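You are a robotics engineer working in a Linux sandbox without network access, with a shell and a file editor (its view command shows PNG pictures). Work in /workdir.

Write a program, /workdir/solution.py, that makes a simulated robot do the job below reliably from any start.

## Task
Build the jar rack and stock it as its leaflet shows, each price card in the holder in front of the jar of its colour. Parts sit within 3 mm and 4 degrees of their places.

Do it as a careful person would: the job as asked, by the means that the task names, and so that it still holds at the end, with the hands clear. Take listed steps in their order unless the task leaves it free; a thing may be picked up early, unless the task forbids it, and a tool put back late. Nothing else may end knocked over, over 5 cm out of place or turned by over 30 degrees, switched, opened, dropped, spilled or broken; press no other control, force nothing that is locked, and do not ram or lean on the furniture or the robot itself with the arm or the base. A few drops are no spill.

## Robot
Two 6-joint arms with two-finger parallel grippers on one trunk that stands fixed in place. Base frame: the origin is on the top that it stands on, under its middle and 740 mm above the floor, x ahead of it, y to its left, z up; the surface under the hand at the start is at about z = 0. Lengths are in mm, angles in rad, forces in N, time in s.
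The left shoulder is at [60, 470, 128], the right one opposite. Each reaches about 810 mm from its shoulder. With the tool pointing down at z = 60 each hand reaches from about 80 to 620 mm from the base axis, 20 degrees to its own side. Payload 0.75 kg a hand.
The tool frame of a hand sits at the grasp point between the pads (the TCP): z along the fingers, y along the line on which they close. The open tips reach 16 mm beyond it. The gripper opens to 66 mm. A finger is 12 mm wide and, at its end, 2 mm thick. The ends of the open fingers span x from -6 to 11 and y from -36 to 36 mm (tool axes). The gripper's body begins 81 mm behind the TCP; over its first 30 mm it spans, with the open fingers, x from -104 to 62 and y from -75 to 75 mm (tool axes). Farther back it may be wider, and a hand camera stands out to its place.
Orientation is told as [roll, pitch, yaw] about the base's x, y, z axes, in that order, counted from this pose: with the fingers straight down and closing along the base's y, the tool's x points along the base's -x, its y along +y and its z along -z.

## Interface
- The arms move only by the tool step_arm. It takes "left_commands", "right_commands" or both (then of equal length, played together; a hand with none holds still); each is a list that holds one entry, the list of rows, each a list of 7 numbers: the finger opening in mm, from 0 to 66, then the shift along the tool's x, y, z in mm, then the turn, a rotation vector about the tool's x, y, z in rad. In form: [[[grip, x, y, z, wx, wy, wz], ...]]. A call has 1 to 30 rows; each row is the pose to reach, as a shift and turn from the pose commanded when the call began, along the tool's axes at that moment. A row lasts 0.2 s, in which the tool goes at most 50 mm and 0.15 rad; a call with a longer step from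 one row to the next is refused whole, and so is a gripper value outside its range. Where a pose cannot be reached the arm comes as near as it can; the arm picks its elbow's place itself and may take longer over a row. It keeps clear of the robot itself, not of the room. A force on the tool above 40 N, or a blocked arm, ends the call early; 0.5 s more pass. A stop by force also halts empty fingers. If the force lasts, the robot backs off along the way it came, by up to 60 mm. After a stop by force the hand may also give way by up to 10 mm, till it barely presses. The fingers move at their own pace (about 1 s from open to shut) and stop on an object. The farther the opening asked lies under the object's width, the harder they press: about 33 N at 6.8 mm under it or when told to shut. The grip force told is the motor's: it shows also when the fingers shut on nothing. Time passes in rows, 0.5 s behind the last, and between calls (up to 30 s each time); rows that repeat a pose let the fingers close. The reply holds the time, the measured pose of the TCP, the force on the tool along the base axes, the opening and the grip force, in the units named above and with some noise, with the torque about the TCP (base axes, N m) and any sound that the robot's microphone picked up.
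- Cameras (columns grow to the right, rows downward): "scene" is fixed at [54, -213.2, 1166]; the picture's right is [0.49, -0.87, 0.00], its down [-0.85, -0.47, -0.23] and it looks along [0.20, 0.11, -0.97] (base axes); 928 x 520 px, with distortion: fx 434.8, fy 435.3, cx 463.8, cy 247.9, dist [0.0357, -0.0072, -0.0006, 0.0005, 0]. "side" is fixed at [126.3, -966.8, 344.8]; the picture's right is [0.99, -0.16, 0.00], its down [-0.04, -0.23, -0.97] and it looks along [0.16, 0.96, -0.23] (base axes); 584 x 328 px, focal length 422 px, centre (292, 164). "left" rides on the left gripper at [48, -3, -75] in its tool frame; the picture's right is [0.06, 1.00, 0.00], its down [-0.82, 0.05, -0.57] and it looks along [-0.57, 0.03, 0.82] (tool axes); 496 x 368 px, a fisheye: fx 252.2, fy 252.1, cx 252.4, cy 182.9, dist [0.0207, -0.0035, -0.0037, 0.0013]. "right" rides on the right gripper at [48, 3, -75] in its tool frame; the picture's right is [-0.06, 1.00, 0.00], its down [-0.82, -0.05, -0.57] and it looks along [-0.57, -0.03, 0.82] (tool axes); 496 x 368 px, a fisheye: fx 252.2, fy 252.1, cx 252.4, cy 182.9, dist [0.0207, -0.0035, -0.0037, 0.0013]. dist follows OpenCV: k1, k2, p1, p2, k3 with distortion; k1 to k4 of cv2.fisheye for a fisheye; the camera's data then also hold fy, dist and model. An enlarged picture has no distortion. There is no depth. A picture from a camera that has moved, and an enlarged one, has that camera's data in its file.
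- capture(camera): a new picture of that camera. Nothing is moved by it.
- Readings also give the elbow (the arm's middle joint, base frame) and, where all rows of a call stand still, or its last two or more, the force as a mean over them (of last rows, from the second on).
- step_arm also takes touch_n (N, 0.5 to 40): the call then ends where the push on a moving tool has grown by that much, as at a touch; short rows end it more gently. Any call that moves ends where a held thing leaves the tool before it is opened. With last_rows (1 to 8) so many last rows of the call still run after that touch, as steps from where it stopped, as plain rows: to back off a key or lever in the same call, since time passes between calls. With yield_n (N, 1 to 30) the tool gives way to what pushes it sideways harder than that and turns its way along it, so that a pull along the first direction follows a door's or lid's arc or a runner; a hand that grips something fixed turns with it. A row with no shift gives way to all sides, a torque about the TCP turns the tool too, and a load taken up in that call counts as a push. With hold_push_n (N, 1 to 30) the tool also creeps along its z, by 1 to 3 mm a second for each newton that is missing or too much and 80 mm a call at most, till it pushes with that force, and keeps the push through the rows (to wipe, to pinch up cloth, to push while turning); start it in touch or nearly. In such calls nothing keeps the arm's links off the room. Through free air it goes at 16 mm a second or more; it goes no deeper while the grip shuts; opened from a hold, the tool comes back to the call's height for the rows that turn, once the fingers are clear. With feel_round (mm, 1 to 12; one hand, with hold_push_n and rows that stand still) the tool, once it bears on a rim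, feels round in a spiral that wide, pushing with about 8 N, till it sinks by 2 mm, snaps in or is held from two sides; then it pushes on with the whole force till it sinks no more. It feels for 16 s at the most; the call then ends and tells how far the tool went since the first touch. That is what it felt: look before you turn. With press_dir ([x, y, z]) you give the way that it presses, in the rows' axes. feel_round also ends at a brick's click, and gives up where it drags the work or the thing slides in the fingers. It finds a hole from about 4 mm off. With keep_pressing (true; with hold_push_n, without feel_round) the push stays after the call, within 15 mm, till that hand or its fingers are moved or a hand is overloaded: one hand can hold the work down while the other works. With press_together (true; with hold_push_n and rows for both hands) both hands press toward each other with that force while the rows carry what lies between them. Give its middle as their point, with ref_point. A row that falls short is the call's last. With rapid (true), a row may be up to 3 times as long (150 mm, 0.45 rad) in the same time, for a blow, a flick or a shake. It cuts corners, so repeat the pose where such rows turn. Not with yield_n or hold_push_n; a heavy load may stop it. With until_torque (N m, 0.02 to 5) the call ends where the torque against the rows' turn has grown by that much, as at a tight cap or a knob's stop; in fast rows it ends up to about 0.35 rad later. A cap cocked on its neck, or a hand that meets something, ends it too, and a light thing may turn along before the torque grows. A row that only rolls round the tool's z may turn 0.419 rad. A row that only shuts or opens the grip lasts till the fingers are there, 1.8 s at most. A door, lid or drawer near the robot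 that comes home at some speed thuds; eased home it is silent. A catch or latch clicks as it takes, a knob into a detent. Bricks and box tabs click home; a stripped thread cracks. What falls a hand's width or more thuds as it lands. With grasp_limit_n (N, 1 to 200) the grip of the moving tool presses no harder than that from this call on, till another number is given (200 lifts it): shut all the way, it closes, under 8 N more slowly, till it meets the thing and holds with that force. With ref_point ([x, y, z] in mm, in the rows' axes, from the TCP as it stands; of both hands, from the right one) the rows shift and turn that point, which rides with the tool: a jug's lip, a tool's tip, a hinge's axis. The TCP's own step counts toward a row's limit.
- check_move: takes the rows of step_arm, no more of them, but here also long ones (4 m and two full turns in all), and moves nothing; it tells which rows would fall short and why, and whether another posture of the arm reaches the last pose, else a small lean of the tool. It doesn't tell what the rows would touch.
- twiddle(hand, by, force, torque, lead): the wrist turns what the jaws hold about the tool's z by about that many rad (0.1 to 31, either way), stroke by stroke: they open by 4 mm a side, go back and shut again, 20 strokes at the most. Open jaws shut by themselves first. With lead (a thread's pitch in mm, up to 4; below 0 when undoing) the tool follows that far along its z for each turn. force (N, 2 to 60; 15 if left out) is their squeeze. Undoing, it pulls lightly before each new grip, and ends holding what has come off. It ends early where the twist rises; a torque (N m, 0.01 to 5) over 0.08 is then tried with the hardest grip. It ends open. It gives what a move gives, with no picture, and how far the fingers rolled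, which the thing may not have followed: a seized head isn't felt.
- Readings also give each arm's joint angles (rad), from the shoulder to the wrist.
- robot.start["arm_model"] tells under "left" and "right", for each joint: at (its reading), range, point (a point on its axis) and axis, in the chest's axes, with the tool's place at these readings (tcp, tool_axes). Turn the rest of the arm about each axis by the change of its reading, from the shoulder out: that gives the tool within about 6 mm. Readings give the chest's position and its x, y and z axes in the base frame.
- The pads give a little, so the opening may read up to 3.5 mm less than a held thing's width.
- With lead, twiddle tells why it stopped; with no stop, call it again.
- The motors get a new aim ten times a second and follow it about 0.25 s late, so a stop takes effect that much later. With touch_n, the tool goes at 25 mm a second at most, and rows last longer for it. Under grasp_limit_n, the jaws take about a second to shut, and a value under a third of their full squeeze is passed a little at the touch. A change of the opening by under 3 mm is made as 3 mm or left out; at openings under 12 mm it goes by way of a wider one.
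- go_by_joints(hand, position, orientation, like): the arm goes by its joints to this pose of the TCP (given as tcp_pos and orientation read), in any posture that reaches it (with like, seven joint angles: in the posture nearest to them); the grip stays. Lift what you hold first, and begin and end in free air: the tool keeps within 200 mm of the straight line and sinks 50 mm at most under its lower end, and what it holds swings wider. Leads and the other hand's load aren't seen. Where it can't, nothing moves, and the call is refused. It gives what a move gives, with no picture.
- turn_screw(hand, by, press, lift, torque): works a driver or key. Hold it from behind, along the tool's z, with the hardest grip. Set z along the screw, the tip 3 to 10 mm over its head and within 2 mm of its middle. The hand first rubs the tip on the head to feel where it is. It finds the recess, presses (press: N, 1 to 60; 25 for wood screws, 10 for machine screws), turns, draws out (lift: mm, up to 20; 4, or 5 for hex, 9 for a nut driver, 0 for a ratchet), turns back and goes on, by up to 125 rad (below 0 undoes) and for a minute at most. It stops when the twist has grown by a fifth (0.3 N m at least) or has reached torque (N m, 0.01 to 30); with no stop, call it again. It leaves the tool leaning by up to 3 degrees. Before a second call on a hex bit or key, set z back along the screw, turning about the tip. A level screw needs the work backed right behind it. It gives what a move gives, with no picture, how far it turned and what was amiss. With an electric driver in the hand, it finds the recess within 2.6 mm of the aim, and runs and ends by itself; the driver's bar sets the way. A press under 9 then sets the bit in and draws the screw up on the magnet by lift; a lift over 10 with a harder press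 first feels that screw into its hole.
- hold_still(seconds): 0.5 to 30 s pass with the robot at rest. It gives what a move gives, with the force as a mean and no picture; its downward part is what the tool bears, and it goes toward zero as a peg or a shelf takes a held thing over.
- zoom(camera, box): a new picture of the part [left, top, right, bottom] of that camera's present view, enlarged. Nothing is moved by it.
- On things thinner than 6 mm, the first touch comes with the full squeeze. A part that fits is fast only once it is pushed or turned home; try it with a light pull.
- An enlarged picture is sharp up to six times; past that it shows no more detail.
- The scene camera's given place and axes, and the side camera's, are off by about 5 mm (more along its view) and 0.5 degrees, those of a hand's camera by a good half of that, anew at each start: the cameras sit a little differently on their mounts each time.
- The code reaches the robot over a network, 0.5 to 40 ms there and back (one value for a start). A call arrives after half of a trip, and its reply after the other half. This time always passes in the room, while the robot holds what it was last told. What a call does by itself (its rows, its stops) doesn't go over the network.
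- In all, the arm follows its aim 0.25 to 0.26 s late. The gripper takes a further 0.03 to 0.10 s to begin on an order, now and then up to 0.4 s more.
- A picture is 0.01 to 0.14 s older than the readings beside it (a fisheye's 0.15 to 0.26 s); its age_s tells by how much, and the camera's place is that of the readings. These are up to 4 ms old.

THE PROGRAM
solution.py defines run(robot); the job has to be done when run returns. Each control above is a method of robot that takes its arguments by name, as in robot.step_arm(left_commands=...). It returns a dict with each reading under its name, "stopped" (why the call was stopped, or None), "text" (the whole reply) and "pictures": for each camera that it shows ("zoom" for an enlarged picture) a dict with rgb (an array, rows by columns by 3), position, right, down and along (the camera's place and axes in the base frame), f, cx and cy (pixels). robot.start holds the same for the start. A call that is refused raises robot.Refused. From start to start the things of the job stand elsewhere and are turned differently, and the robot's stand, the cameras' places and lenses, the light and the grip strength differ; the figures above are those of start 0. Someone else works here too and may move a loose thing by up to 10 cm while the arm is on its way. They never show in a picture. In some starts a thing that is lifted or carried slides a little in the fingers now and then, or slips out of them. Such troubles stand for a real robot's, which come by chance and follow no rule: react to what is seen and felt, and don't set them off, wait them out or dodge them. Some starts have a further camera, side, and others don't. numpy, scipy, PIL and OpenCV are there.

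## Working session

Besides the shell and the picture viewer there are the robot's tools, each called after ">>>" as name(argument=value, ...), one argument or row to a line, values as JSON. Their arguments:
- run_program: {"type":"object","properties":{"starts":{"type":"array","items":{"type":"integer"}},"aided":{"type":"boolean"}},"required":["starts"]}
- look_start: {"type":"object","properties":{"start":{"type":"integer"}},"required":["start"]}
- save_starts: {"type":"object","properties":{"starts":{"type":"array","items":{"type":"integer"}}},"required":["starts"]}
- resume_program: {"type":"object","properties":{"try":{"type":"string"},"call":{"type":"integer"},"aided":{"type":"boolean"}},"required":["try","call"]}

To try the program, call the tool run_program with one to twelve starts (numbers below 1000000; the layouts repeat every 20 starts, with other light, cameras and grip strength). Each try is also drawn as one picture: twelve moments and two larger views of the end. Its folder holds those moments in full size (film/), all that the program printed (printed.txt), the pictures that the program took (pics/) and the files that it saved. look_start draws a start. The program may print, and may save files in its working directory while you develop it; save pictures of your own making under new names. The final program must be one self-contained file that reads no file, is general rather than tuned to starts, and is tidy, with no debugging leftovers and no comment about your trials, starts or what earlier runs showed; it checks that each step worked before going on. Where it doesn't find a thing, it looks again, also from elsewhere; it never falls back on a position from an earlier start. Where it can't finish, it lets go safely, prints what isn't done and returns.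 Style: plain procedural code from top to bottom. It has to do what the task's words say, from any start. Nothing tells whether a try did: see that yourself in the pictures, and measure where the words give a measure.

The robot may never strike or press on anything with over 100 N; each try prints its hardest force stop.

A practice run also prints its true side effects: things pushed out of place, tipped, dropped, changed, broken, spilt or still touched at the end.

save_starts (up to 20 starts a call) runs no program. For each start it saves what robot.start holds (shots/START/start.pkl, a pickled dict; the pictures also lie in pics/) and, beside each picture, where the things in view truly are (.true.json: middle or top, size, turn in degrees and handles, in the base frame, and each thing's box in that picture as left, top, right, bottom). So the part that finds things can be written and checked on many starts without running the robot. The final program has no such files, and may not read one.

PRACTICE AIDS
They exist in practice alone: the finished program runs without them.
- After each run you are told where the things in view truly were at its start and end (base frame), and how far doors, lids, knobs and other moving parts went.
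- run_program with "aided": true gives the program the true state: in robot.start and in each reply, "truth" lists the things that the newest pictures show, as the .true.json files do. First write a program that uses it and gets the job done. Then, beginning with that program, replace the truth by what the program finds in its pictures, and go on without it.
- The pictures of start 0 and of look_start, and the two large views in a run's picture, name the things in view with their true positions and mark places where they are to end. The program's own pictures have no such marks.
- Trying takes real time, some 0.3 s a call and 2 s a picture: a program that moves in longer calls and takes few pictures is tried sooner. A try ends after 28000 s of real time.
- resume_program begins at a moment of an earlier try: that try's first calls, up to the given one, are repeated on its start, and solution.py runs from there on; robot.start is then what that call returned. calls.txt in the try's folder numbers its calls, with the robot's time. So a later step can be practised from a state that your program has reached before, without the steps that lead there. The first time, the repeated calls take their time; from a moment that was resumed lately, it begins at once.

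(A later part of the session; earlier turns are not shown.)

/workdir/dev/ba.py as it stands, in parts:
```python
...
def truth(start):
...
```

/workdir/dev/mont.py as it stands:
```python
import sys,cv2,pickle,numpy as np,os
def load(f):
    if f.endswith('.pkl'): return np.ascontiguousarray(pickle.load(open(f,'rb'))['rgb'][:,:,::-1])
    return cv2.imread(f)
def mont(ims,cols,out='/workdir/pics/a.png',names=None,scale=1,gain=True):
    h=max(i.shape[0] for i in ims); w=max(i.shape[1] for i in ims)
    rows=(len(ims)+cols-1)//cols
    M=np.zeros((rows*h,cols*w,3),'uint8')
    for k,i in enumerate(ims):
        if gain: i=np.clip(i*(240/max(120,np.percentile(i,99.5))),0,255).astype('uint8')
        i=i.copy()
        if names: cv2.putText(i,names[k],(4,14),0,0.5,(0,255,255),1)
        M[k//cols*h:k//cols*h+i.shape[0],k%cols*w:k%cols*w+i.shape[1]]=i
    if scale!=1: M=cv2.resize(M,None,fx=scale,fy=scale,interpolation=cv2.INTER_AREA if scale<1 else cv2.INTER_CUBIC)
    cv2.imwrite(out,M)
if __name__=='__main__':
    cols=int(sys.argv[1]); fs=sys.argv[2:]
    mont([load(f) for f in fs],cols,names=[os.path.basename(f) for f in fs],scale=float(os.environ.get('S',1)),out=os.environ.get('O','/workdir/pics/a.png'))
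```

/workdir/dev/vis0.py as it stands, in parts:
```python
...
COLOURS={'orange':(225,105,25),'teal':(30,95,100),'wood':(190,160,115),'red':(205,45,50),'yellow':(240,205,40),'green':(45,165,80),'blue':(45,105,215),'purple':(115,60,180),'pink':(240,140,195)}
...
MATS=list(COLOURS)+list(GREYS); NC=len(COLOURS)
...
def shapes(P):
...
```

```bash
cd /workdir; ls; ls dev runs; cat dev/base1.py
```

```text
dev
pics
runs
shots
solution.py
start0
dev:
armerr.py
armerr2.py
ba.pkl
ba.py
ba2.py
base0.py
base1.py
mont.py
rect.py
vis0.py

runs:
002_start1
003_start1
004_start1
005_start0
005_start7
006_start0
import numpy as np, cv2, pickle, time
from scipy.spatial.transform import Rotation as Rot
R0=np.diag([-1.,1,-1])
def rpy2R(o): return Rot.from_euler('xyz',o).as_matrix()@R0
def rv(v): return cv2.Rodrigues(np.array(v,float))[0]
def lg(R): return Rot.from_matrix(R).as_rotvec()
def Rz(a): return rv([0,0,a])
def Ry(a): return rv([0,a,0])
def TT(R,p):
    T=np.eye(4); T[:3,:3]=R; T[:3,3]=p; return T
SG={'left':-1,'right':1}
L1,A1,L2,L3=305.94,0.1974,300.,199.8
LO=np.array([-3.05,-1.815,0.035,-3.05,-1.83,-3.05]); HI=np.array([3.05,1.22,3.1,3.05,2.199,3.05])
def fk(h,q):
    s=SG[h]; B=Rz(s*q[0])
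    w=np.array([60,-s*470,128.])+B@(Ry(q[1]+A1)@[0,0,L1]+Ry(q[1]+q[2])@[0,0,L2])
    R=B@Ry(q[1]+q[2])@Rz(s*q[3])@Ry(q[4])@Rz(s*q[5])
    return TT(R,w+R[:,2]*L3)
def ik(h,T,m=0.05):
    s=SG[h]; w=T[:3,3]-T[:3,2]*L3-[60,-s*470,128.]
    a=np.arctan2(w[1],w[0]); r=np.hypot(w[0],w[1]); d=np.linalg.norm(w)
    if d>L1+L2-4 or d<60: return None
    e=np.arccos((d*d-L1*L1-L2*L2)/(2*L1*L2))
    q2=np.arctan2(r,w[2])-np.arctan2(L2*np.sin(e),L1+L2*np.cos(e))-A1
    q4=e+A1
    M=(Rz(a)@Ry(q2+q4)).T@T[:3,:3]
    q=np.array([s*a,q2,q4,s*np.arctan2(M[1,2],M[0,2]),np.arccos(M[2,2]),s*np.arctan2(M[2,1],-M[2,0])])
    return q if (q>LO+m).all() and (q<HI-m).all() else None
class G: pass
def pose(r,h): return TT(rpy2R(r[h+'_orientation']),r[h+'_tcp_pos'])
def joints(r,h): return np.delete(r[h+'_joint angles'],2)
def init(robot):
    G.robot=robot; G.r=robot.start; G.cmd={h:pose(robot.start,h) for h in SG}; G.grip={'left':66,'right':66}
def send(h,Ts,hold=1,**kw):
    while Ts:
        C=np.linalg.inv(G.cmd[h]); rows=[]
        for T in Ts[:30-hold]:
            D=C@T; w=lg(D[:3,:3])
            if np.linalg.norm(w)>2.5: break
            rows.append([float(G.grip[h]),*map(float,D[:3,3]),*map(float,w)])
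        n=len(rows); rows+=[rows[-1]]*hold
        G.r=G.robot.step_arm(**{h+'_commands':[rows]},**kw)
        G.cmd[h]=Ts[n-1]; Ts=Ts[n:]
        if G.r['stopped'] or np.linalg.norm(pose(G.r,h)[:3,3]-G.cmd[h][:3,3])>25:
            print('STOP',G.r['text'].split('\n')[0],G.r['stopped']); G.cmd[h]=pose(G.r,h); break
    return G.r
def movej(h,T,grip=None,**kw):
    if grip is not None: G.grip[h]=grip
    q0=ik(h,G.cmd[h],-1); q1=ik(h,T,0)
    n=1
    while True:
        Ts=[fk(h,q0+(q1-q0)*i/n) for i in range(n+1)]
        if all(np.linalg.norm(a[:3,3]-b[:3,3])<40 and np.linalg.norm(lg(a[:3,:3].T@b[:3,:3]))<0.13 for a,b in zip(Ts,Ts[1:])): break
        n+=1
    return send(h,Ts[1:],**kw)
def movel(h,T,grip=None,step=30,**kw):
    if grip is not None: G.grip[h]=grip
    A=G.cmd[h]; d=T[:3,3]-A[:3,3]; w=lg(A[:3,:3].T@T[:3,:3])
    n=max(1,int(np.ceil(max(np.linalg.norm(d)/step,np.linalg.norm(w)/0.12*30/step))))
    return send(h,[TT(A[:3,:3]@rv(w*i/n),A[:3,3]+d*i/n) for i in range(1,n+1)],**kw)
def snap(cam,name,box=None):
    r=G.robot.zoom(camera=cam,box=[float(b) for b in box]) if box is not None else G.robot.capture(camera=cam)
    p=dict(r['pictures']['zoom' if box is not None else cam]); p['rgb']=np.array(p['rgb'])
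    p['read']={k:v for k,v in G.r.items() if k not in('pictures','text')}
    p['cam']=cam; p['truth']=r.get('truth'); p['cmd']=dict(G.cmd)
    pickle.dump(p,open(name+'.pkl','wb'))
    return p
def err(h):
    T=pose(G.r,h); C=G.cmd[h]
    return np.round(T[:3,3]-C[:3,3],1),np.round(np.degrees(lg(T[:3,:3]@C[:3,:3].T)),2)
CAMP={'left':np.array([48,-3,-75.]),'right':np.array([48,3,-75.])}
CAMA=np.array([-0.57,0,0.82])
def toolR(yaw,tilt=0): return Rz(np.radians(yaw))@rv([0,-np.radians(tilt),0])@R0
def tool(p,yaw=0,tilt=0): return TT(toolR(yaw,tilt),p)
def view(h,target,yaw,tilt,d):
    R=toolR(yaw,tilt)
    return TT(R,np.array(target)-R@CAMA*d-R@CAMP[h])
def proj(p,X):
    X=np.atleast_2d(X)-p['position']
    x,y,z=X@p['right'],X@p['down'],X@p['along']
    a,b=x/z,y/z
    if p.get('model')=='fisheye':
        r=np.hypot(x,y)+1e-9; t=np.arctan2(r,z); k=p['dist']
        td=t*(1+k[0]*t**2+k[1]*t**4+k[2]*t**6+k[3]*t**8)
        a,b=x/r*td,y/r*td
    elif p.get('model')=='radial':
        k=p['dist']; r2=a*a+b*b; g=1+k[0]*r2+k[1]*r2**2+k[4]*r2**3
        a,b=a*g+2*k[2]*a*b+k[3]*(r2+2*a*a),b*g+k[2]*(r2+2*b*b)+2*k[3]*a*b
    return np.stack([p['cx']+p['f']*a,p['cy']+p.get('fy',p['f'])*b],1)
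```

```bash
cd /workdir; cat dev/vis0.py; cat dev/ba.py
```

```text
import numpy as np, cv2
from base1 import *
COLOURS={'orange':(225,105,25),'teal':(30,95,100),'wood':(190,160,115),'red':(205,45,50),'yellow':(240,205,40),'green':(45,165,80),'blue':(45,105,215),'purple':(115,60,180),'pink':(240,140,195)}
GREYS={'white':3,'none':2,'dark':1,'black':0}
MATS=list(COLOURS)+list(GREYS); NC=len(COLOURS)
def loft(A,B,mat):
    A,B=np.array(A,float),np.array(B,float); n=len(A); c=(A.mean(0)+B.mean(0))/2
    A1,B1=np.roll(A,-1,0),np.roll(B,-1,0)
    N=np.vstack([np.cross(A1-B,B1-A),np.cross(A[1]-A[0],A[2]-A[0]),np.cross(B[1]-B[0],B[2]-B[0])])
    Q=np.vstack([(A+A1+B+B1)/4,A[0],B[0]])
    N*=(np.sign(((Q-c)*N).sum(1))/np.linalg.norm(N,axis=1))[:,None]
    side=N[:n]
    return dict(N=N,D=(N*Q).sum(1),mat=MATS.index(mat),V=np.vstack([A,B]),a=np.vstack([A,B,A]),b=np.vstack([A1,B1,B]),
        n1=np.vstack([side]*3),n2=np.vstack([np.tile(N[n],(n,1)),np.tile(N[n+1],(n,1)),np.roll(side,1,0)]))
def prism(poly,axis,lo,hi,mat): return loft(np.insert(np.array(poly,float),axis,lo,1),np.insert(np.array(poly,float),axis,hi,1),mat)
def rect_(x0,x1,y0,y1): return [(x0,y0),(x1,y0),(x1,y1),(x0,y1)]
def box(x0,x1,y0,y1,z0,z1,mat): return prism(rect_(x0,x1,y0,y1),2,z0,z1,mat)
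def disc(x,y,r,z0,z1,mat,n=24):
    a=np.arange(n)*2*np.pi/n
    return prism(np.c_[x+r*np.cos(a),y+r*np.sin(a)],2,z0,z1,mat)
def socket(x,y,hx,hy,wall,ch,cz,z0,z1,mat):
    out=[]
    for s in(-1,1):
        for axis,c,h,c2,h2 in((1,x,hx,y,hy),(0,y,hy,x,hx)):
            poly=[(c+s*h,z0),(c+s*(h+wall),z0),(c+s*(h+wall),z1),(c+s*(h+ch),z1),(c+s*h,z1-cz)]
            out.append(prism(poly,axis,c2-h2-wall,c2+h2+wall,mat))
    return out
def tab(y0,y1,z0,z1,c): return [(y0,z0),(y1,z0),(y1,z1-c),(y1-c,z1),(y0+c,z1),(y0,z1-c)]
def model(pieces,counts=None):
    cat=lambda k:np.concatenate([p[k] for p in pieces])
    a,b=cat('a'),cat('b'); ln=np.linalg.norm(b-a,axis=1)
    if counts is None: counts=np.maximum(1,(ln/1.5).astype(int))
    e=np.repeat(np.arange(len(a)),counts); t=np.concatenate([(np.arange(c)+.5)/c for c in counts])
    V=cat('V'); mats=np.array([p['mat'] for p in pieces]); np_=np.array([len(p['D']) for p in pieces])
    return dict(N=cat('N'),D=cat('D'),first=np.cumsum(np_)-np_,pmat=np.repeat(mats,np_),piece=np.repeat(np.arange(len(pieces)),np_),lo=V.min(0),hi=V.max(0),counts=counts,
        X=a[e]+(b-a)[e]*t[:,None],t=((b-a)/ln[:,None])[e],n1=cat('n1')[e],n2=cat('n2')[e],end=(np.minimum(t,1-t)*ln[e]),
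        mat=np.concatenate([[p['mat']]*len(p['a']) for p in pieces])[e],rank=(np.arange(len(e))*0.618034)%1)
P0=dict(bl=145,bw=85,bh=10,sx=122,shx=4.4,shy=75.4,sw=4,sc=1.6,scz=2.5,sh=30,stx=112,sty0=-83,sty1=-76,stz=13,
  pt=4,pl=75,z1=32,z2=87,yr=-12,yp=52,t1=-44,t2=20,tw=12,th=15,tc=3,ps=63.5,psw=2.5,psz=165,ph=187,pc=2.5,
  hl=140,hw=29,hh=6,hx=122,hy=0,hhx=4.7,hhy=12.6,rp=72,ry=4.5,rr=24,rh=12,cy=-25,chx=25.5,chy=1.3,cw=3,cc=1.2,ccz=2,ch=18,
  gl=140,gt=2,gh=55,gx=122,gw=4.7,gd=9.5,jr=20.5,jz=48,jh=60,kl=25,kt=0.8,kh=34,
  ax=55,ay=85,ah=10,aw=4,az=30,bx=70,by=22,bz=8,bsx=60,bsy=8,bsz=22, cx=104,cyy=31,cz=8,csz=18)
def shapes(P):
    g=type('g',(),P); S={}
    S['base']=[box(-g.bl,g.bl,-g.bw,g.bw,0,g.bh,'dark'),box(-g.stx,g.stx,g.sty0,g.sty1,g.bh,g.stz,'orange')]+sum([socket(s*g.sx,0,g.shx,g.shy,g.sw,g.sc,g.scz,g.bh,g.sh,'dark') for s in(-1,1)],[])
    polys=[rect_(-g.pl,g.pl,0,g.z1),rect_(g.yr,g.pl,g.z1,g.z2),rect_(g.yp,g.pl,g.z2,g.psz),tab(g.t1-g.tw,g.t1+g.tw,g.z1,g.z1+g.th,g.tc),tab(g.t2-g.tw,g.t2+g.tw,g.z2,g.z2+g.th,g.tc),
        tab(g.yp,g.ps-g.psw,g.psz,g.ph,g.pc),tab(g.ps+g.psw,g.pl,g.psz,g.ph,g.pc)]
    S['panel']=[prism(p,0,-g.pt,g.pt,'orange') for p in polys]
    S['shelf']=[box(-g.hx+g.hhx,g.hx-g.hhx,-g.hw,g.hw,0,g.hh,'white')]
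    for s in(-1,1): S['shelf']+=[box(s*(g.hx+g.hhx),s*g.hl,-g.hw,g.hw,0,g.hh,'white'),box(s*g.hx-g.hhx,s*g.hx+g.hhx,-g.hw,g.hy-g.hhy,0,g.hh,'white'),box(s*g.hx-g.hhx,s*g.hx+g.hhx,g.hy+g.hhy,g.hw,0,g.hh,'white')]
    for s in(-1,0,1): S['shelf']+=[disc(s*g.rp,g.ry,g.rr,g.hh,g.rh,'white')]+socket(s*g.rp,g.cy,g.chx,g.chy,g.cw,g.cc,g.ccz,g.hh,g.ch,'white')
    S['sign']=[box(-g.gl,g.gl,-g.gt,g.gt,g.gd,g.gh,'teal'),box(-g.gx+g.gw,g.gx-g.gw,-g.gt,g.gt,0,g.gd,'teal')]+[box(s*(g.gx+g.gw),s*g.gl,-g.gt,g.gt,0,g.gd,'teal') for s in(-1,1)]
    for c in list(COLOURS)[3:]:
        S['jar '+c]=[disc(0,0,g.jr,g.jz,g.jh,c),disc(0,0,20,0,g.jz,'black',8)]
        S['card '+c]=[box(-g.kl,g.kl,-g.kt,g.kt,0,g.kh,c)]
    S['pstand']=[box(-g.ax,g.ax,-g.ay,g.ay,0,g.ah,'wood')]+sum([socket(s*35,0,4.5,75.5,g.aw,1.5,2.5,g.ah,g.az,'wood') for s in(-1,1)],[])
    S['sstand']=[box(-g.bx,g.bx,-g.by,g.by,0,g.bz,'wood'),box(-g.bsx,g.bsx,-g.bsy,g.bsy,g.bz,g.bsz,'wood')]
    S['cstand']=[box(-g.cx,g.cx,-g.cyy,g.cyy,0,g.cz,'wood')]+[box(x-29,x+29,y-4.5,y+4.5,g.cz,g.csz,'wood') for x in(-68,0,68) for y in(-21,21)]
    return S
def finger(s):
    ring=lambda x0,x1,y0,y1,z:[(x,s*y,z) for x,y in rect_(x0,x1,y0,y1)]
    L=[ring(-5,10,-1,3,17),ring(-23,22,3,25,-30),ring(-29,30,4,27,-42),ring(-27,26,5,27,-76)]
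    return model([loft(a,b,'black') for a,b in zip(L,L[1:])])
FING={s:finger(s) for s in(-1,1)}
def cast(M,T,o,d):
    """first hit of rays o + t d with the model: t, plane index"""
    o=(o-T[:3,3])@T[:3,:3]; d=d@T[:3,:3]
    best=np.full(len(d),np.inf); face=np.zeros(len(d),int)
    inv=1/(d+1e-12); a,b=(M['lo']-o)*inv,(M['hi']-o)*inv
    far=np.maximum(a,b).min(1)
    k=np.flatnonzero((np.minimum(a,b).max(1)<=far)&(far>0))
    if len(k):
        den=(d[k]@M['N'].T+1e-12).astype('f'); t=(M['D']-M['N']@o).astype('f')/den
        tin=np.where(den<0,t,-np.inf)
        enter=np.maximum.reduceat(tin,M['first'],1); leave=np.minimum.reduceat(np.where(den>0,t,np.inf),M['first'],1)
        enter[(enter>leave)|(enter<0)]=np.inf
        j=enter.argmin(1); best[k]=enter[np.arange(len(k)),j]
        face[k]=np.where(M['piece']==j[:,None],tin,-np.inf).argmax(1)
    return best,face
def project(v,X):
    C=v['T']; x=(X-C[:3,3])@C[:3,:3]; z=np.maximum(x[...,2],1e-3); ab=x[...,:2]/z[...,None]
    k=v.get('dist')
    if v.get('model')=='fisheye':
        r=np.linalg.norm(x[...,:2],axis=-1)+1e-9; t=np.arctan2(r,x[...,2])
        ab=x[...,:2]*(t*(1+k[0]*t**2+k[1]*t**4+k[2]*t**6+k[3]*t**8)/r)[...,None]
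    elif k is not None:
        a,b=ab[...,0],ab[...,1]; r2=np.minimum(a*a+b*b,3); g=1+k[0]*r2+k[1]*r2**2+k[4]*r2**3
        ab=np.stack([a*g+2*k[2]*a*b+k[3]*(r2+2*a*a),b*g+k[2]*(r2+2*b*b)+2*k[3]*a*b],-1)
    return ab*[v['f'],v.get('fy',v['f'])]+[v['cx']-.5,v['cy']-.5]
def camT(p):
    U,_,Vt=np.linalg.svd(np.c_[p['right'],p['down'],p['along']])
    return TT(U@Vt,p['position'])
def chroma(rgb):
    r,g,b=rgb[...,0],rgb[...,1],rgb[...,2]
    return ((r-(g+b)/2)+0.866j*(g-b))/(r+g+b+15)
CH=np.array([chroma(np.array(c,float)) for c in COLOURS.values()])
def member(ch,m):
    q=ch/CH[m]; a=np.abs(q)
    w=np.clip((a-0.4)/0.3,0,1)*np.clip((0.5-np.abs(np.angle(q)))/0.25,0,1)
    return np.where(m==2,w*np.clip((2.2-a)/0.4,0,1),w)
def contour(v,bodies,use,spacing=5):
    """bodies: list of (model,T); use: indices. Returns visible edge samples."""
    o=v['T'][:3,3]; H,W=v['rgb'].shape[:2]; out=[]
    for b in use:
        M,T=bodies[b]; R=T[:3,:3]; ol=(o-T[:3,3])@R
        w=M['X']-ol; dist=np.linalg.norm(w,axis=1); w/=dist[:,None]
        f1,f2=(w*M['n1']).sum(1)<0,(w*M['n2']).sum(1)<0
        px=1.5*v['f']/dist*np.linalg.norm(np.cross(w,M['t']),axis=1)
        dz=np.abs((M['n1']-M['n2'])@R[2])
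        k=np.flatnonzero(((f1!=f2)|(f1&f2&(dz>0.5)))&(M['rank']<px/spacing)&(M['end']*px>1.5*1.5))
        X=M['X'][k]@R.T+T[:3,3]; u=project(v,X)
        ok=(u>4).all(1)&(u<[W-5,H-5]).all(1)&((X-o)@v['T'][:3,2]>15)
        k=k[ok]; out.append((np.full(len(k),b),k,X[ok],M['t'][k]@R.T,M['mat'][k],u[ok]))
    body,idx,X,t,mat,u=[np.concatenate(a) for a in zip(*out)]
    n=len(X)
    if n==0: return None
    d=X-o; dist=np.linalg.norm(d,axis=1); side=np.cross(d,t); side*=(dist/v['f']*1.3/np.linalg.norm(side,axis=1))[:,None]
    rays=np.vstack([d-side,d+side]); depth=np.full(2*n,np.inf); hm=np.full(2*n,MATS.index('none')); nz=np.ones(2*n); hb=np.full(2*n,-1)
    for b,(M,T) in enumerate(bodies):
        tt,face=cast(M,T,o,rays); k=tt<depth
        depth[k]=tt[k]; hm[k]=M['pmat'][face[k]]; nz[k]=M['N'][face[k]]@T[2,:3]; hb[k]=b
    gap=((depth-1)*np.tile(dist,2)).reshape(2,n); hm=hm.reshape(2,n); nz=nz.reshape(2,n); hb=hb.reshape(2,n)
    tol=np.maximum(2.0,dist/v['f']*5)
    own=(hb==body)&(np.abs(gap)<tol*3)&(hm==mat)
    nz=nz-0.6*(gap>tol+1)
    ok=own.any(0)&(gap.min(0)>-tol)&((hm[0]!=hm[1])|(np.abs(nz[0]-nz[1])>0.5))&~((hm==MATS.index('black'))&(hb==body)).any(0)&(mat!=MATS.index('black'))
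    if not ok.any(): return None
    X,t,side,u=X[ok],t[ok],side[ok],u[ok]
    A=np.stack([project(v,X+e*0.05)-u for e in np.eye(3)],-1)/0.05
    ti=np.einsum('nij,nj->ni',A,t); ti/=np.linalg.norm(ti,axis=1)[:,None]; nrm=ti[:,::-1]*[1,-1]
    a=np.einsum('ni,nij->nj',nrm,A); s=np.sign((a*side).sum(1))[:,None]
    return dict(body=body[ok],idx=idx[ok],X=X,u=u,n=nrm*s,a=a*s,m=hm[:,ok],nz=nz[:,ok],mat=mat[ok])
def response(v,E,reach):
    """edge strength along each sample's normal, from -reach to reach pixels"""
    if 'img' not in v: v['img']=cv2.GaussianBlur(v['rgb'].astype('f'),(0,0),0.7)
    s=np.arange(-reach-3,reach+4); t=E['n'][:,::-1]*[1,-1]
    pts=E['u'][:,None]+s[None,:,None]*E['n'][:,None]
    Pf=sum(cv2.remap(v['img'],(pts+k*t[:,None]).astype('f'),None,cv2.INTER_LINEAR,borderMode=cv2.BORDER_REPLICATE) for k in(-1.2,0,1.2))/3
    lum=Pf.mean(2); ch=chroma(Pf); m=E['m']
    g=Pf[:,4:-2]-Pf[:,2:-4]
    level=np.array([2]*NC+list(GREYS.values()))
    pol=np.where(m[0]==m[1],np.sign(E['nz'][1]-E['nz'][0]),np.sign(level[m[1]]-level[m[0]]))[:,None]
    mem=[np.where(k[:,None]<NC,member(ch,np.minimum(k,NC-1)[:,None]),0) for k in m]
    lo,hi=slice(0,-6),slice(6,None)
    tint=np.maximum(mem[0][:,lo]-mem[0][:,hi],mem[1][:,hi]-mem[1][:,lo]).clip(0,1)
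    grey=np.clip((0.2-np.abs(ch))/0.06,0,1); grey=np.minimum(grey[:,lo],grey[:,hi])
    both=np.minimum(mem[0][:,lo],mem[0][:,hi])
    size=np.linalg.norm(g,axis=2)/1.73; signed=np.maximum(0,g.mean(2)*pol)
    plain=(m>=NC).all(0)[:,None]; same=(m[0]==m[1])[:,None]
    S=np.where(plain,signed*grey,np.where(same,signed*both,size*np.minimum(1,tint*1.5)))
    return S/(lum.mean(1)[:,None]+25), np.where(plain|same,signed,size)
def peaks(S,raw,floor=0.025):
    c=raw[:,1:-1]; l,r=raw[:,:-2],raw[:,2:]
    ok=(c>=l)&(c>r)&(S[:,1:-1]>floor)
    pos=np.arange(c.shape[1])-(c.shape[1]-1)/2+0.5*(l-r)/np.minimum(l-2*c+r,-1e-6)
    return np.where(ok,pos,0),np.where(ok,S[:,1:-1]/(S[:,1:-1]+0.08),0)
def draw(v,E,off=None,w=None,z=2):
    im=v['rgb'][:,:,::-1]; im=np.clip(im*(240/max(120,np.percentile(im,99.5))),0,255).astype('uint8')
    im=cv2.resize(im,None,fx=z,fy=z,interpolation=cv2.INTER_CUBIC)
    if E is None: return im
    for i,u in enumerate(E['u']):
        p=tuple(np.round((u+.5)*z-.5).astype(int).tolist())
        cv2.circle(im,p,1,(0,255,0) if w is None or w[i]>0.3 else (0,0,255),-1 if z>1 else 0)
    return im
import sys,glob,json; sys.path.insert(0,'/workdir/dev')
from vis0 import *
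from mont import mont
def L(f):
    v=pickle.load(open('/workdir/runs/'+f+'.pkl','rb')); v['T']=camT(v); v['T0']=v['T'].copy(); v['name']=f; return v
def truth(start):
    T={}
    for f in sorted(glob.glob(f'/workdir/shots/{start}/pics/*.true.json')):
        for t in json.load(open(f))['things']: T[(t['name'],tuple(t['centre']))]=t
    out=[]
    for t in T.values():
        n=t['name']; w=n.split()
        k='base' if 'base' in n else 'panel' if 'panel' in n else 'shelf' if 'shelf' in n else 'sign' if 'sign' in n else ('jar ' if 'jar' in n else 'card ')+w[0]
        out.append([k,TT(Rz(np.radians(t['yaw'])),[*t['centre'][:2],t['foot_top_z'][0]])])
    get=lambda k:[T for n,T in out if n==k]
    a,b=get('panel'); out.append(['pstand',TT(a[:3,:3],(a[:3,3]+b[:3,3])/2*[1,1,0])])
    a=get('sign')[0]; out.append(['sstand',TT(a[:3,:3],a[:3,3]*[1,1,0])])
    a,b=get('card pink')[0],get('card purple')[0]; out.append(['cstand',TT(a[:3,:3],(a[:3,3]+b[:3,3])/2*[1,1,0])])
    return out
def fingers(v):
    h=v['cam']
    if h not in SG: return []
    T=v['T']@np.linalg.inv(v['T0'])@pose(v['read'],h); g=v['read'][h+'_finger_gap']
    return [(FING[s],T@TT(np.eye(3),[0,s*g/2,0])) for s in(-1,1)]
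def bump(T,d): return TT(rv(d[:3])@T[:3,:3],T[:3,3]+d[3:])
def jac(E,c): return np.c_[np.cross(E['X']-c,E['a']),E['a']]
def assoc(pos,q,pred,sig):
    p=q*np.exp(-0.5*((pos-pred[:,None])/sig)**2)
    tot=p.sum(1); mean=(p*pos).sum(1)/(tot+1e-9); var=(p*(pos-mean[:,None])**2).sum(1)/(tot+1e-9)
    return mean,tot/(tot+0.05)/(1+var/(0.25*sig**2+0.2))
def localize(v,bodies,use,sr,st,rng=np.random.default_rng(0),rounds=5):
    sd=np.array([sr]*3+[st]*3); Tp=v['T'].copy(); x=np.zeros(6)
    for it in range(rounds):
        E=contour(v,bodies+fingers(v),use,7 if it<3 else 5)
        if E is None: return None,None,None
        J=-jac(E,v['T'][:3,3]); spread=np.linalg.norm(J*sd,axis=1)*0.4**it
        reach=int(np.clip(2.5*np.median(spread),5,70))
        S,raw=response(v,E,reach); pos,q=peaks(S,raw); d=np.zeros(6)
        if reach>8:
            sg=max(1.5,reach/14); B=cv2.GaussianBlur(q.astype('f'),(int(sg*3)*2+1,1),sg)*sg*2.5; B=np.minimum(B,0.8); cov=np.diag((sd*0.4**it)**2)
            for k in range(4):
                D=rng.multivariate_normal(d,cov,1500); ii=np.clip(np.rint(D@J.T).astype(int)+reach-1,0,2*reach-2)
                sc=B[np.arange(len(J)),ii].mean(1)-0.003*(((D+x)/sd)**2).sum(1); top=D[np.argsort(-sc)[:25]]
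                d=top[:5].mean(0); cov=np.cov(top.T)*1.2
        for sig in np.geomspace(max(1.5,reach/10),1.0,8):
            m,w=assoc(pos,q,J@d,sig); W=w/4
            d=np.linalg.solve(J.T@(J*W[:,None])+np.diag(1/sd**2),J.T@(W*m)-x/sd**2)
        x+=d; v['T']=bump(Tp,x)
    return E,m-J@d,w
if __name__=='__main__':
    Ms={k:model(p) for k,p in shapes(P0).items()}
    tr=truth(7); bodies=[(Ms[k],T) for k,T in tr]; ims=[]
    for n in['scene_0','scene_2','left_00','left_01','right_00','right_01z']:
        v=L('005_start7/'+n); t=time.time()
        E,r,w=localize(v,bodies,range(len(bodies)),0.01 if 'scene' in n else 0.04,6)
        print(n,time.time()-t,len(w),w.mean(),np.degrees(lg(v['T'][:3,:3]@v['T0'][:3,:3].T)).round(2),(v['T']-v['T0'])[:3,3].round(1))
        ims.append(draw(v,E,r,w,1 if 'scene' in n else 2))
    cv2.imwrite('/workdir/pics/a.png',np.vstack([np.pad(np.hstack(ims[:2]),((0,0),(0,128),(0,0))),np.hstack(ims[2:4]),np.hstack([ims[4],ims[5][:736]])]))
```

```bash
cd /workdir; cat dev/armerr2.py; cat dev/mont.py; cat shots/0/pics/000_scene.true.json | head -c 3000
```

```text
from ba import *
np.set_printoptions(linewidth=200,suppress=True,precision=2)
P,objs,sts=pickle.load(open('ba.pkl','rb'))
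def frames(h,q):
    s=SG[h]; B=Rz(s*q[0]); sh=np.array([60,-s*470,128.]); e=sh+B@Ry(q[1]+A1)@[0,0,L1]; F=B@Ry(q[1]+q[2]); w=e+F@[0,0,L2]
    F2=F@Rz(s*q[3]); W=F2@Ry(q[4]); R=W@Rz(s*q[5])
    return [TT(np.eye(3),sh),TT(B,sh),TT(B@Ry(q[1]+A1),sh),TT(F,e),TT(F2,w),TT(W,w),TT(R,w+R[:,2]*L3)]
def cols(F,c):
    R=F[:3,:3]; return np.block([[R,np.zeros((3,3))],[np.cross(R.T,c-F[:3,3]).T,R]])
for s in(0,7):
  for h in SG:
    S=[st for st in sts if st['s']==s and st['cam']==h and '005' in st['name'] and np.mean(st['q'])>0.6]
    Q=[ik(h,pose(st['read'],h),-1) for st in S]
    mount=np.linalg.inv(pose(S[0]['read'],h))@S[0]['T0']
    D=[];JJ=[];W=[];X=[]
    for st,q in zip(S,Q):
        Fs=frames(h,q); T=Fs[-1]@mount; A=st['T']
        D.append(np.r_[lg(A[:3,:3]@T[:3,:3].T),A[:3,3]-T[:3,3]]); JJ.append(np.hstack([cols(F,(T[:3,3]+A[:3,3])/2) for F in Fs]))
        W.append(np.linalg.cholesky(np.linalg.inv(np.linalg.inv(st['H'])*4+np.diag([.001**2]*3+[.3**2]*3))).T)
        X.append(np.r_[q,ik(h,st['cmd'][h],-1)-q])
    D=np.array(D);JJ=np.array(JJ);W=np.array(W);X=np.array(X)
    jo=[2,13,19,26,31,38]
    def fit(J,sd,name):
        A=np.einsum('nij,njk->nik',W,J).reshape(-1,J.shape[2]); b=np.einsum('nij,nj->ni',W,D).ravel()
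        x=np.linalg.solve(A.T@A+np.diag(1/np.array(sd)**2),A.T@b); r=D-J@x
        print('  ',name,np.sqrt((r**2).mean(0))*([57.3]*3+[1]*3),'chi %.2f'%np.sqrt(((A@x-b)**2).mean())); return x,r
    print(s,h,'meas sd',np.mean([np.sqrt(np.diag(np.linalg.inv(st['H']))) for st in S],0)*([57.3]*3+[1]*3))
    sd=np.tile([.05]*3+[5]*3,7)
    base=sorted(set(list(range(6))+jo+list(range(36,42))))
    fit(JJ[:,:,base],sd[base],'base')
    for f in range(1,6):
        k=sorted(set(base+list(range(6*f,6*f+6)))); fit(JJ[:,:,k],sd[k],'frame%d'%f)
    x,r=fit(JJ,sd,'all')
    x,r=fit(np.concatenate([JJ[:,:,base],JJ[:,:,jo]*X[:,None,6:]],2),np.r_[sd[base],[1]*6],'lag'); print('       ',x[-6:])
    x,r=fit(np.concatenate([JJ[:,:,base],JJ[:,:,jo]*X[:,None,:6]],2),np.r_[sd[base],[.1]*6],'scale'); print('       ',x[-6:]*100)
    x,r=fit(np.concatenate([JJ[:,:,base],JJ[:,:,jo]*np.sin(X[:,None,:6]),JJ[:,:,jo]*np.cos(X[:,None,:6])],2),np.r_[sd[base],[.03]*12],'sin')
import sys,cv2,pickle,numpy as np,os
def load(f):
    if f.endswith('.pkl'): return np.ascontiguousarray(pickle.load(open(f,'rb'))['rgb'][:,:,::-1])
    return cv2.imread(f)
def mont(ims,cols,out='/workdir/pics/a.png',names=None,scale=1,gain=True):
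    h=max(i.shape[0] for i in ims); w=max(i.shape[1] for i in ims)
    rows=(len(ims)+cols-1)//cols
    M=np.zeros((rows*h,cols*w,3),'uint8')
    for k,i in enumerate(ims):
        if gain: i=np.clip(i*(240/max(120,np.percentile(i,99.5))),0,255).astype('uint8')
        i=i.copy()
        if names: cv2.putText(i,names[k],(4,14),0,0.5,(0,255,255),1)
        M[k//cols*h:k//cols*h+i.shape[0],k%cols*w:k%cols*w+i.shape[1]]=i
    if scale!=1: M=cv2.resize(M,None,fx=scale,fy=scale,interpolation=cv2.INTER_AREA if scale<1 else cv2.INTER_CUBIC)
    cv2.imwrite(out,M)
if __name__=='__main__':
    cols=int(sys.argv[1]); fs=sys.argv[2:]
    mont([load(f) for f in fs],cols,names=[os.path.basename(f) for f in fs],scale=float(os.environ.get('S',1)),out=os.environ.get('O','/workdir/pics/a.png'))
{"time_s": 0.0, "things": [{"name": "jar rack base", "centre": [227.0, 83.0, 15.0], "size": [290.0, 170.0, 30.0], "yaw": 167.0, "tilt": 0, "foot_top_z": [0.0, 30.0], "box": [340, 183, 459, 299]}, {"name": "stepped side panel", "centre": [535.0, 296.0, 104.0], "size": [8.0, 150.0, 187.0], "yaw": -90.0, "tilt": 0, "foot_top_z": [10.0, 197.0], "box": [385, 53, 407, 121]}, {"name": "stepped side panel", "centre": [535.0, 226.0, 104.0], "size": [8.0, 150.0, 187.0], "yaw": -90.0, "tilt": 0, "foot_top_z": [10.0, 197.0], "box": [401, 65, 428, 142]}, {"name": "jar shelf", "centre": [219.0, 369.0, 9.0], "size": [280.0, 58.0, 18.0], "yaw": -92.0, "tilt": 0, "foot_top_z": [0.0, 18.0], "box": [265, 160, 359, 228]}, {"name": "jar shelf", "centre": [344.0, 392.0, 9.0], "size": [280.0, 58.0, 18.0], "yaw": -94.0, "tilt": 0, "foot_top_z": [0.0, 18.0], "box": [293, 122, 373, 188]}, {"name": "rack sign", "centre": [475.0, 19.0, 36.0], "size": [280.0, 4.0, 55.0], "yaw": -73.0, "tilt": 0, "foot_top_z": [8.0, 63.0], "box":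 [422, 160, 503, 180]}, {"name": "red sweet jar", "centre": [320.0, -274.0, 30.0], "size": [41.0, 41.0, 60.0], "yaw": -97.0, "tilt": 0, "foot_top_z": [0.0, 60.0]}, {"name": "red price card", "centre": [435.0, -336.0, 25.0], "size": [50.0, 2.0, 34.0], "yaw": -90.0, "tilt": 4, "foot_top_z": [8.0, 42.0], "box": [563, 241, 583, 254]}, {"name": "yellow sweet jar", "centre": [334.0, -81.0, 30.0], "size": [41.0, 41.0, 60.0], "yaw": -112.0, "tilt": 0, "foot_top_z": [0.0, 60.0], "box": [465, 223, 480, 243]}, {"name": "yellow price card", "centre": [477.0, -336.0, 25.0], "size": [50.0, 2.0, 34.0], "yaw": -90.0, "tilt": 4, "foot_top_z": [8.0, 42.0], "box": [571, 229, 589, 240]}, {"name": "green sweet jar", "centre": [216.0, -150.0, 30.0], "size": [41.0, 41.0, 60.0], "yaw": -72.0, "tilt": 0, "foot_top_z": [0.0, 60.0], "box": [465, 275, 481, 293]}, {"name": "green price card", "centre": [436.0, -200.0, 25.0], "size": [50.0, 2.0, 34.0], "yaw": -90.0, "tilt": 4, "foot_top_z": [8.0, 42.0], "box": [530, 223, 537, 230]}, {"name": "purple sweet jar", "centre": [143.0, -339.0, 30.0], "size": [41.0, 41.0, 60.0], "yaw": -73.0, "tilt": 0, "foot_top_z": [0.0, 60.0], "box": [514, 337, 533, 353]}, {"name": "purple price card", "centre": [478.0, -268.0, 25.0], "size": [50.0, 2.0, 34.0], "yaw": -90.0, "tilt": 4, "foot_top_z": [8.0, 42.0], "box": [548, 216, 567, 228]}, {"name": "pink sweet jar", "centre": [306.0, -382.0, 30.0], "size": [41.0, 41.0, 60.0], "yaw": -84.0, "tilt": 0, "foot_top_z": [0.0, 60.0], "box": [558, 288, 578, 306]}, {"name": "pink price card", "centre": [435.0, -268.0, 25.0], "size": [50.0, 2.0, 34.0], "yaw": -90.0, "tilt": 4, "foot_top_z": [8.0, 42.0], "box": [541, 229, 560, 241]}]}
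```

View /workdir/start0/pics/000_scene.png

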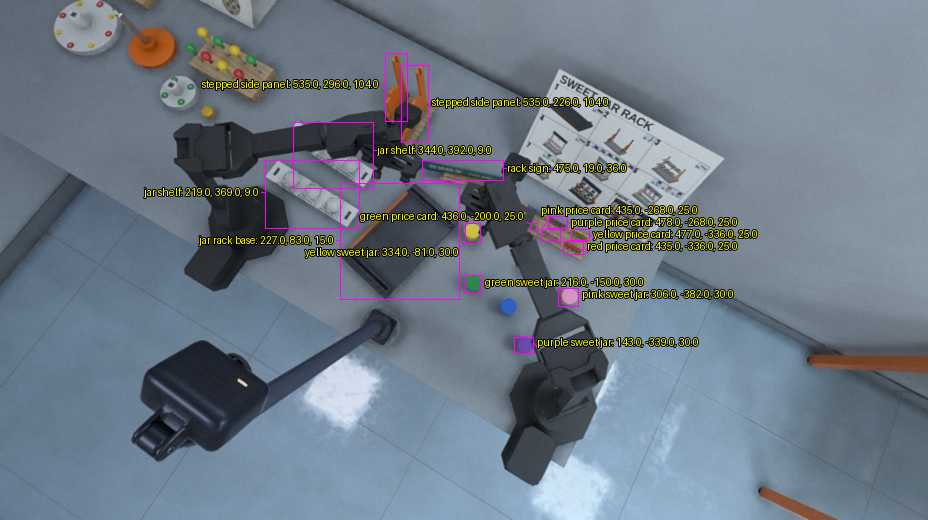

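```bash
cd /workdir/dev; cat > lay.py <<'E'
from ba import *
import matplotlib
E
python3 -c "import matplotlib" ; cat > lay.py <<'E'
from ba import *
P,_,_=pickle.load(open('ba.pkl','rb'))
ims=[]
for s in range(20):
    tr=truth(s); im=np.full((480,340,3),255,'uint8')
    f=lambda p:(int((p[0]+60)*0.4),int((600-p[1])*0.38))
    Ms=shapes(P)
    for k,T in tr:
        for pc in Ms[k]:
            V=pc['V']@T[:3,:3].T+T[:3,3]
            c=COLOURS.get(MATS[pc['mat']],{'white':(200,200,200),'dark':(60,60,60),'black':(0,0,0)}.get(MATS[pc['mat']]))
            if k.endswith('stand'): cv2.polylines(im,[cv2.convexHull(np.array([f(p) for p in V]))],True,c[::-1])
            else: cv2.fillConvexPoly(im,cv2.convexHull(np.array([f(p) for p in V])),c[::-1])
    for y in(470,-470):
        cv2.circle(im,f((60,y)),20,(0,0,0)); cv2.ellipse(im,f((60,y)),(int(581*.4),int(581*.38)),0,0,360,(200,150,150))
    cv2.putText(im,str(s),(5,20),0,0.7,(0,0,255),2); cv2.rectangle(im,(0,0),(339,479),(0,0,0))
    ims.append(im)
mont(ims[:10],5,gain=False); mont(ims[10:],5,gain=False,out='/workdir/pics/b.png')
E
python3 lay.py
```

```text
Traceback (most recent call last):
  File "<string>", line 1, in <module>
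    import matplotlib
ModuleNotFoundError: No module named 'matplotlib'
```

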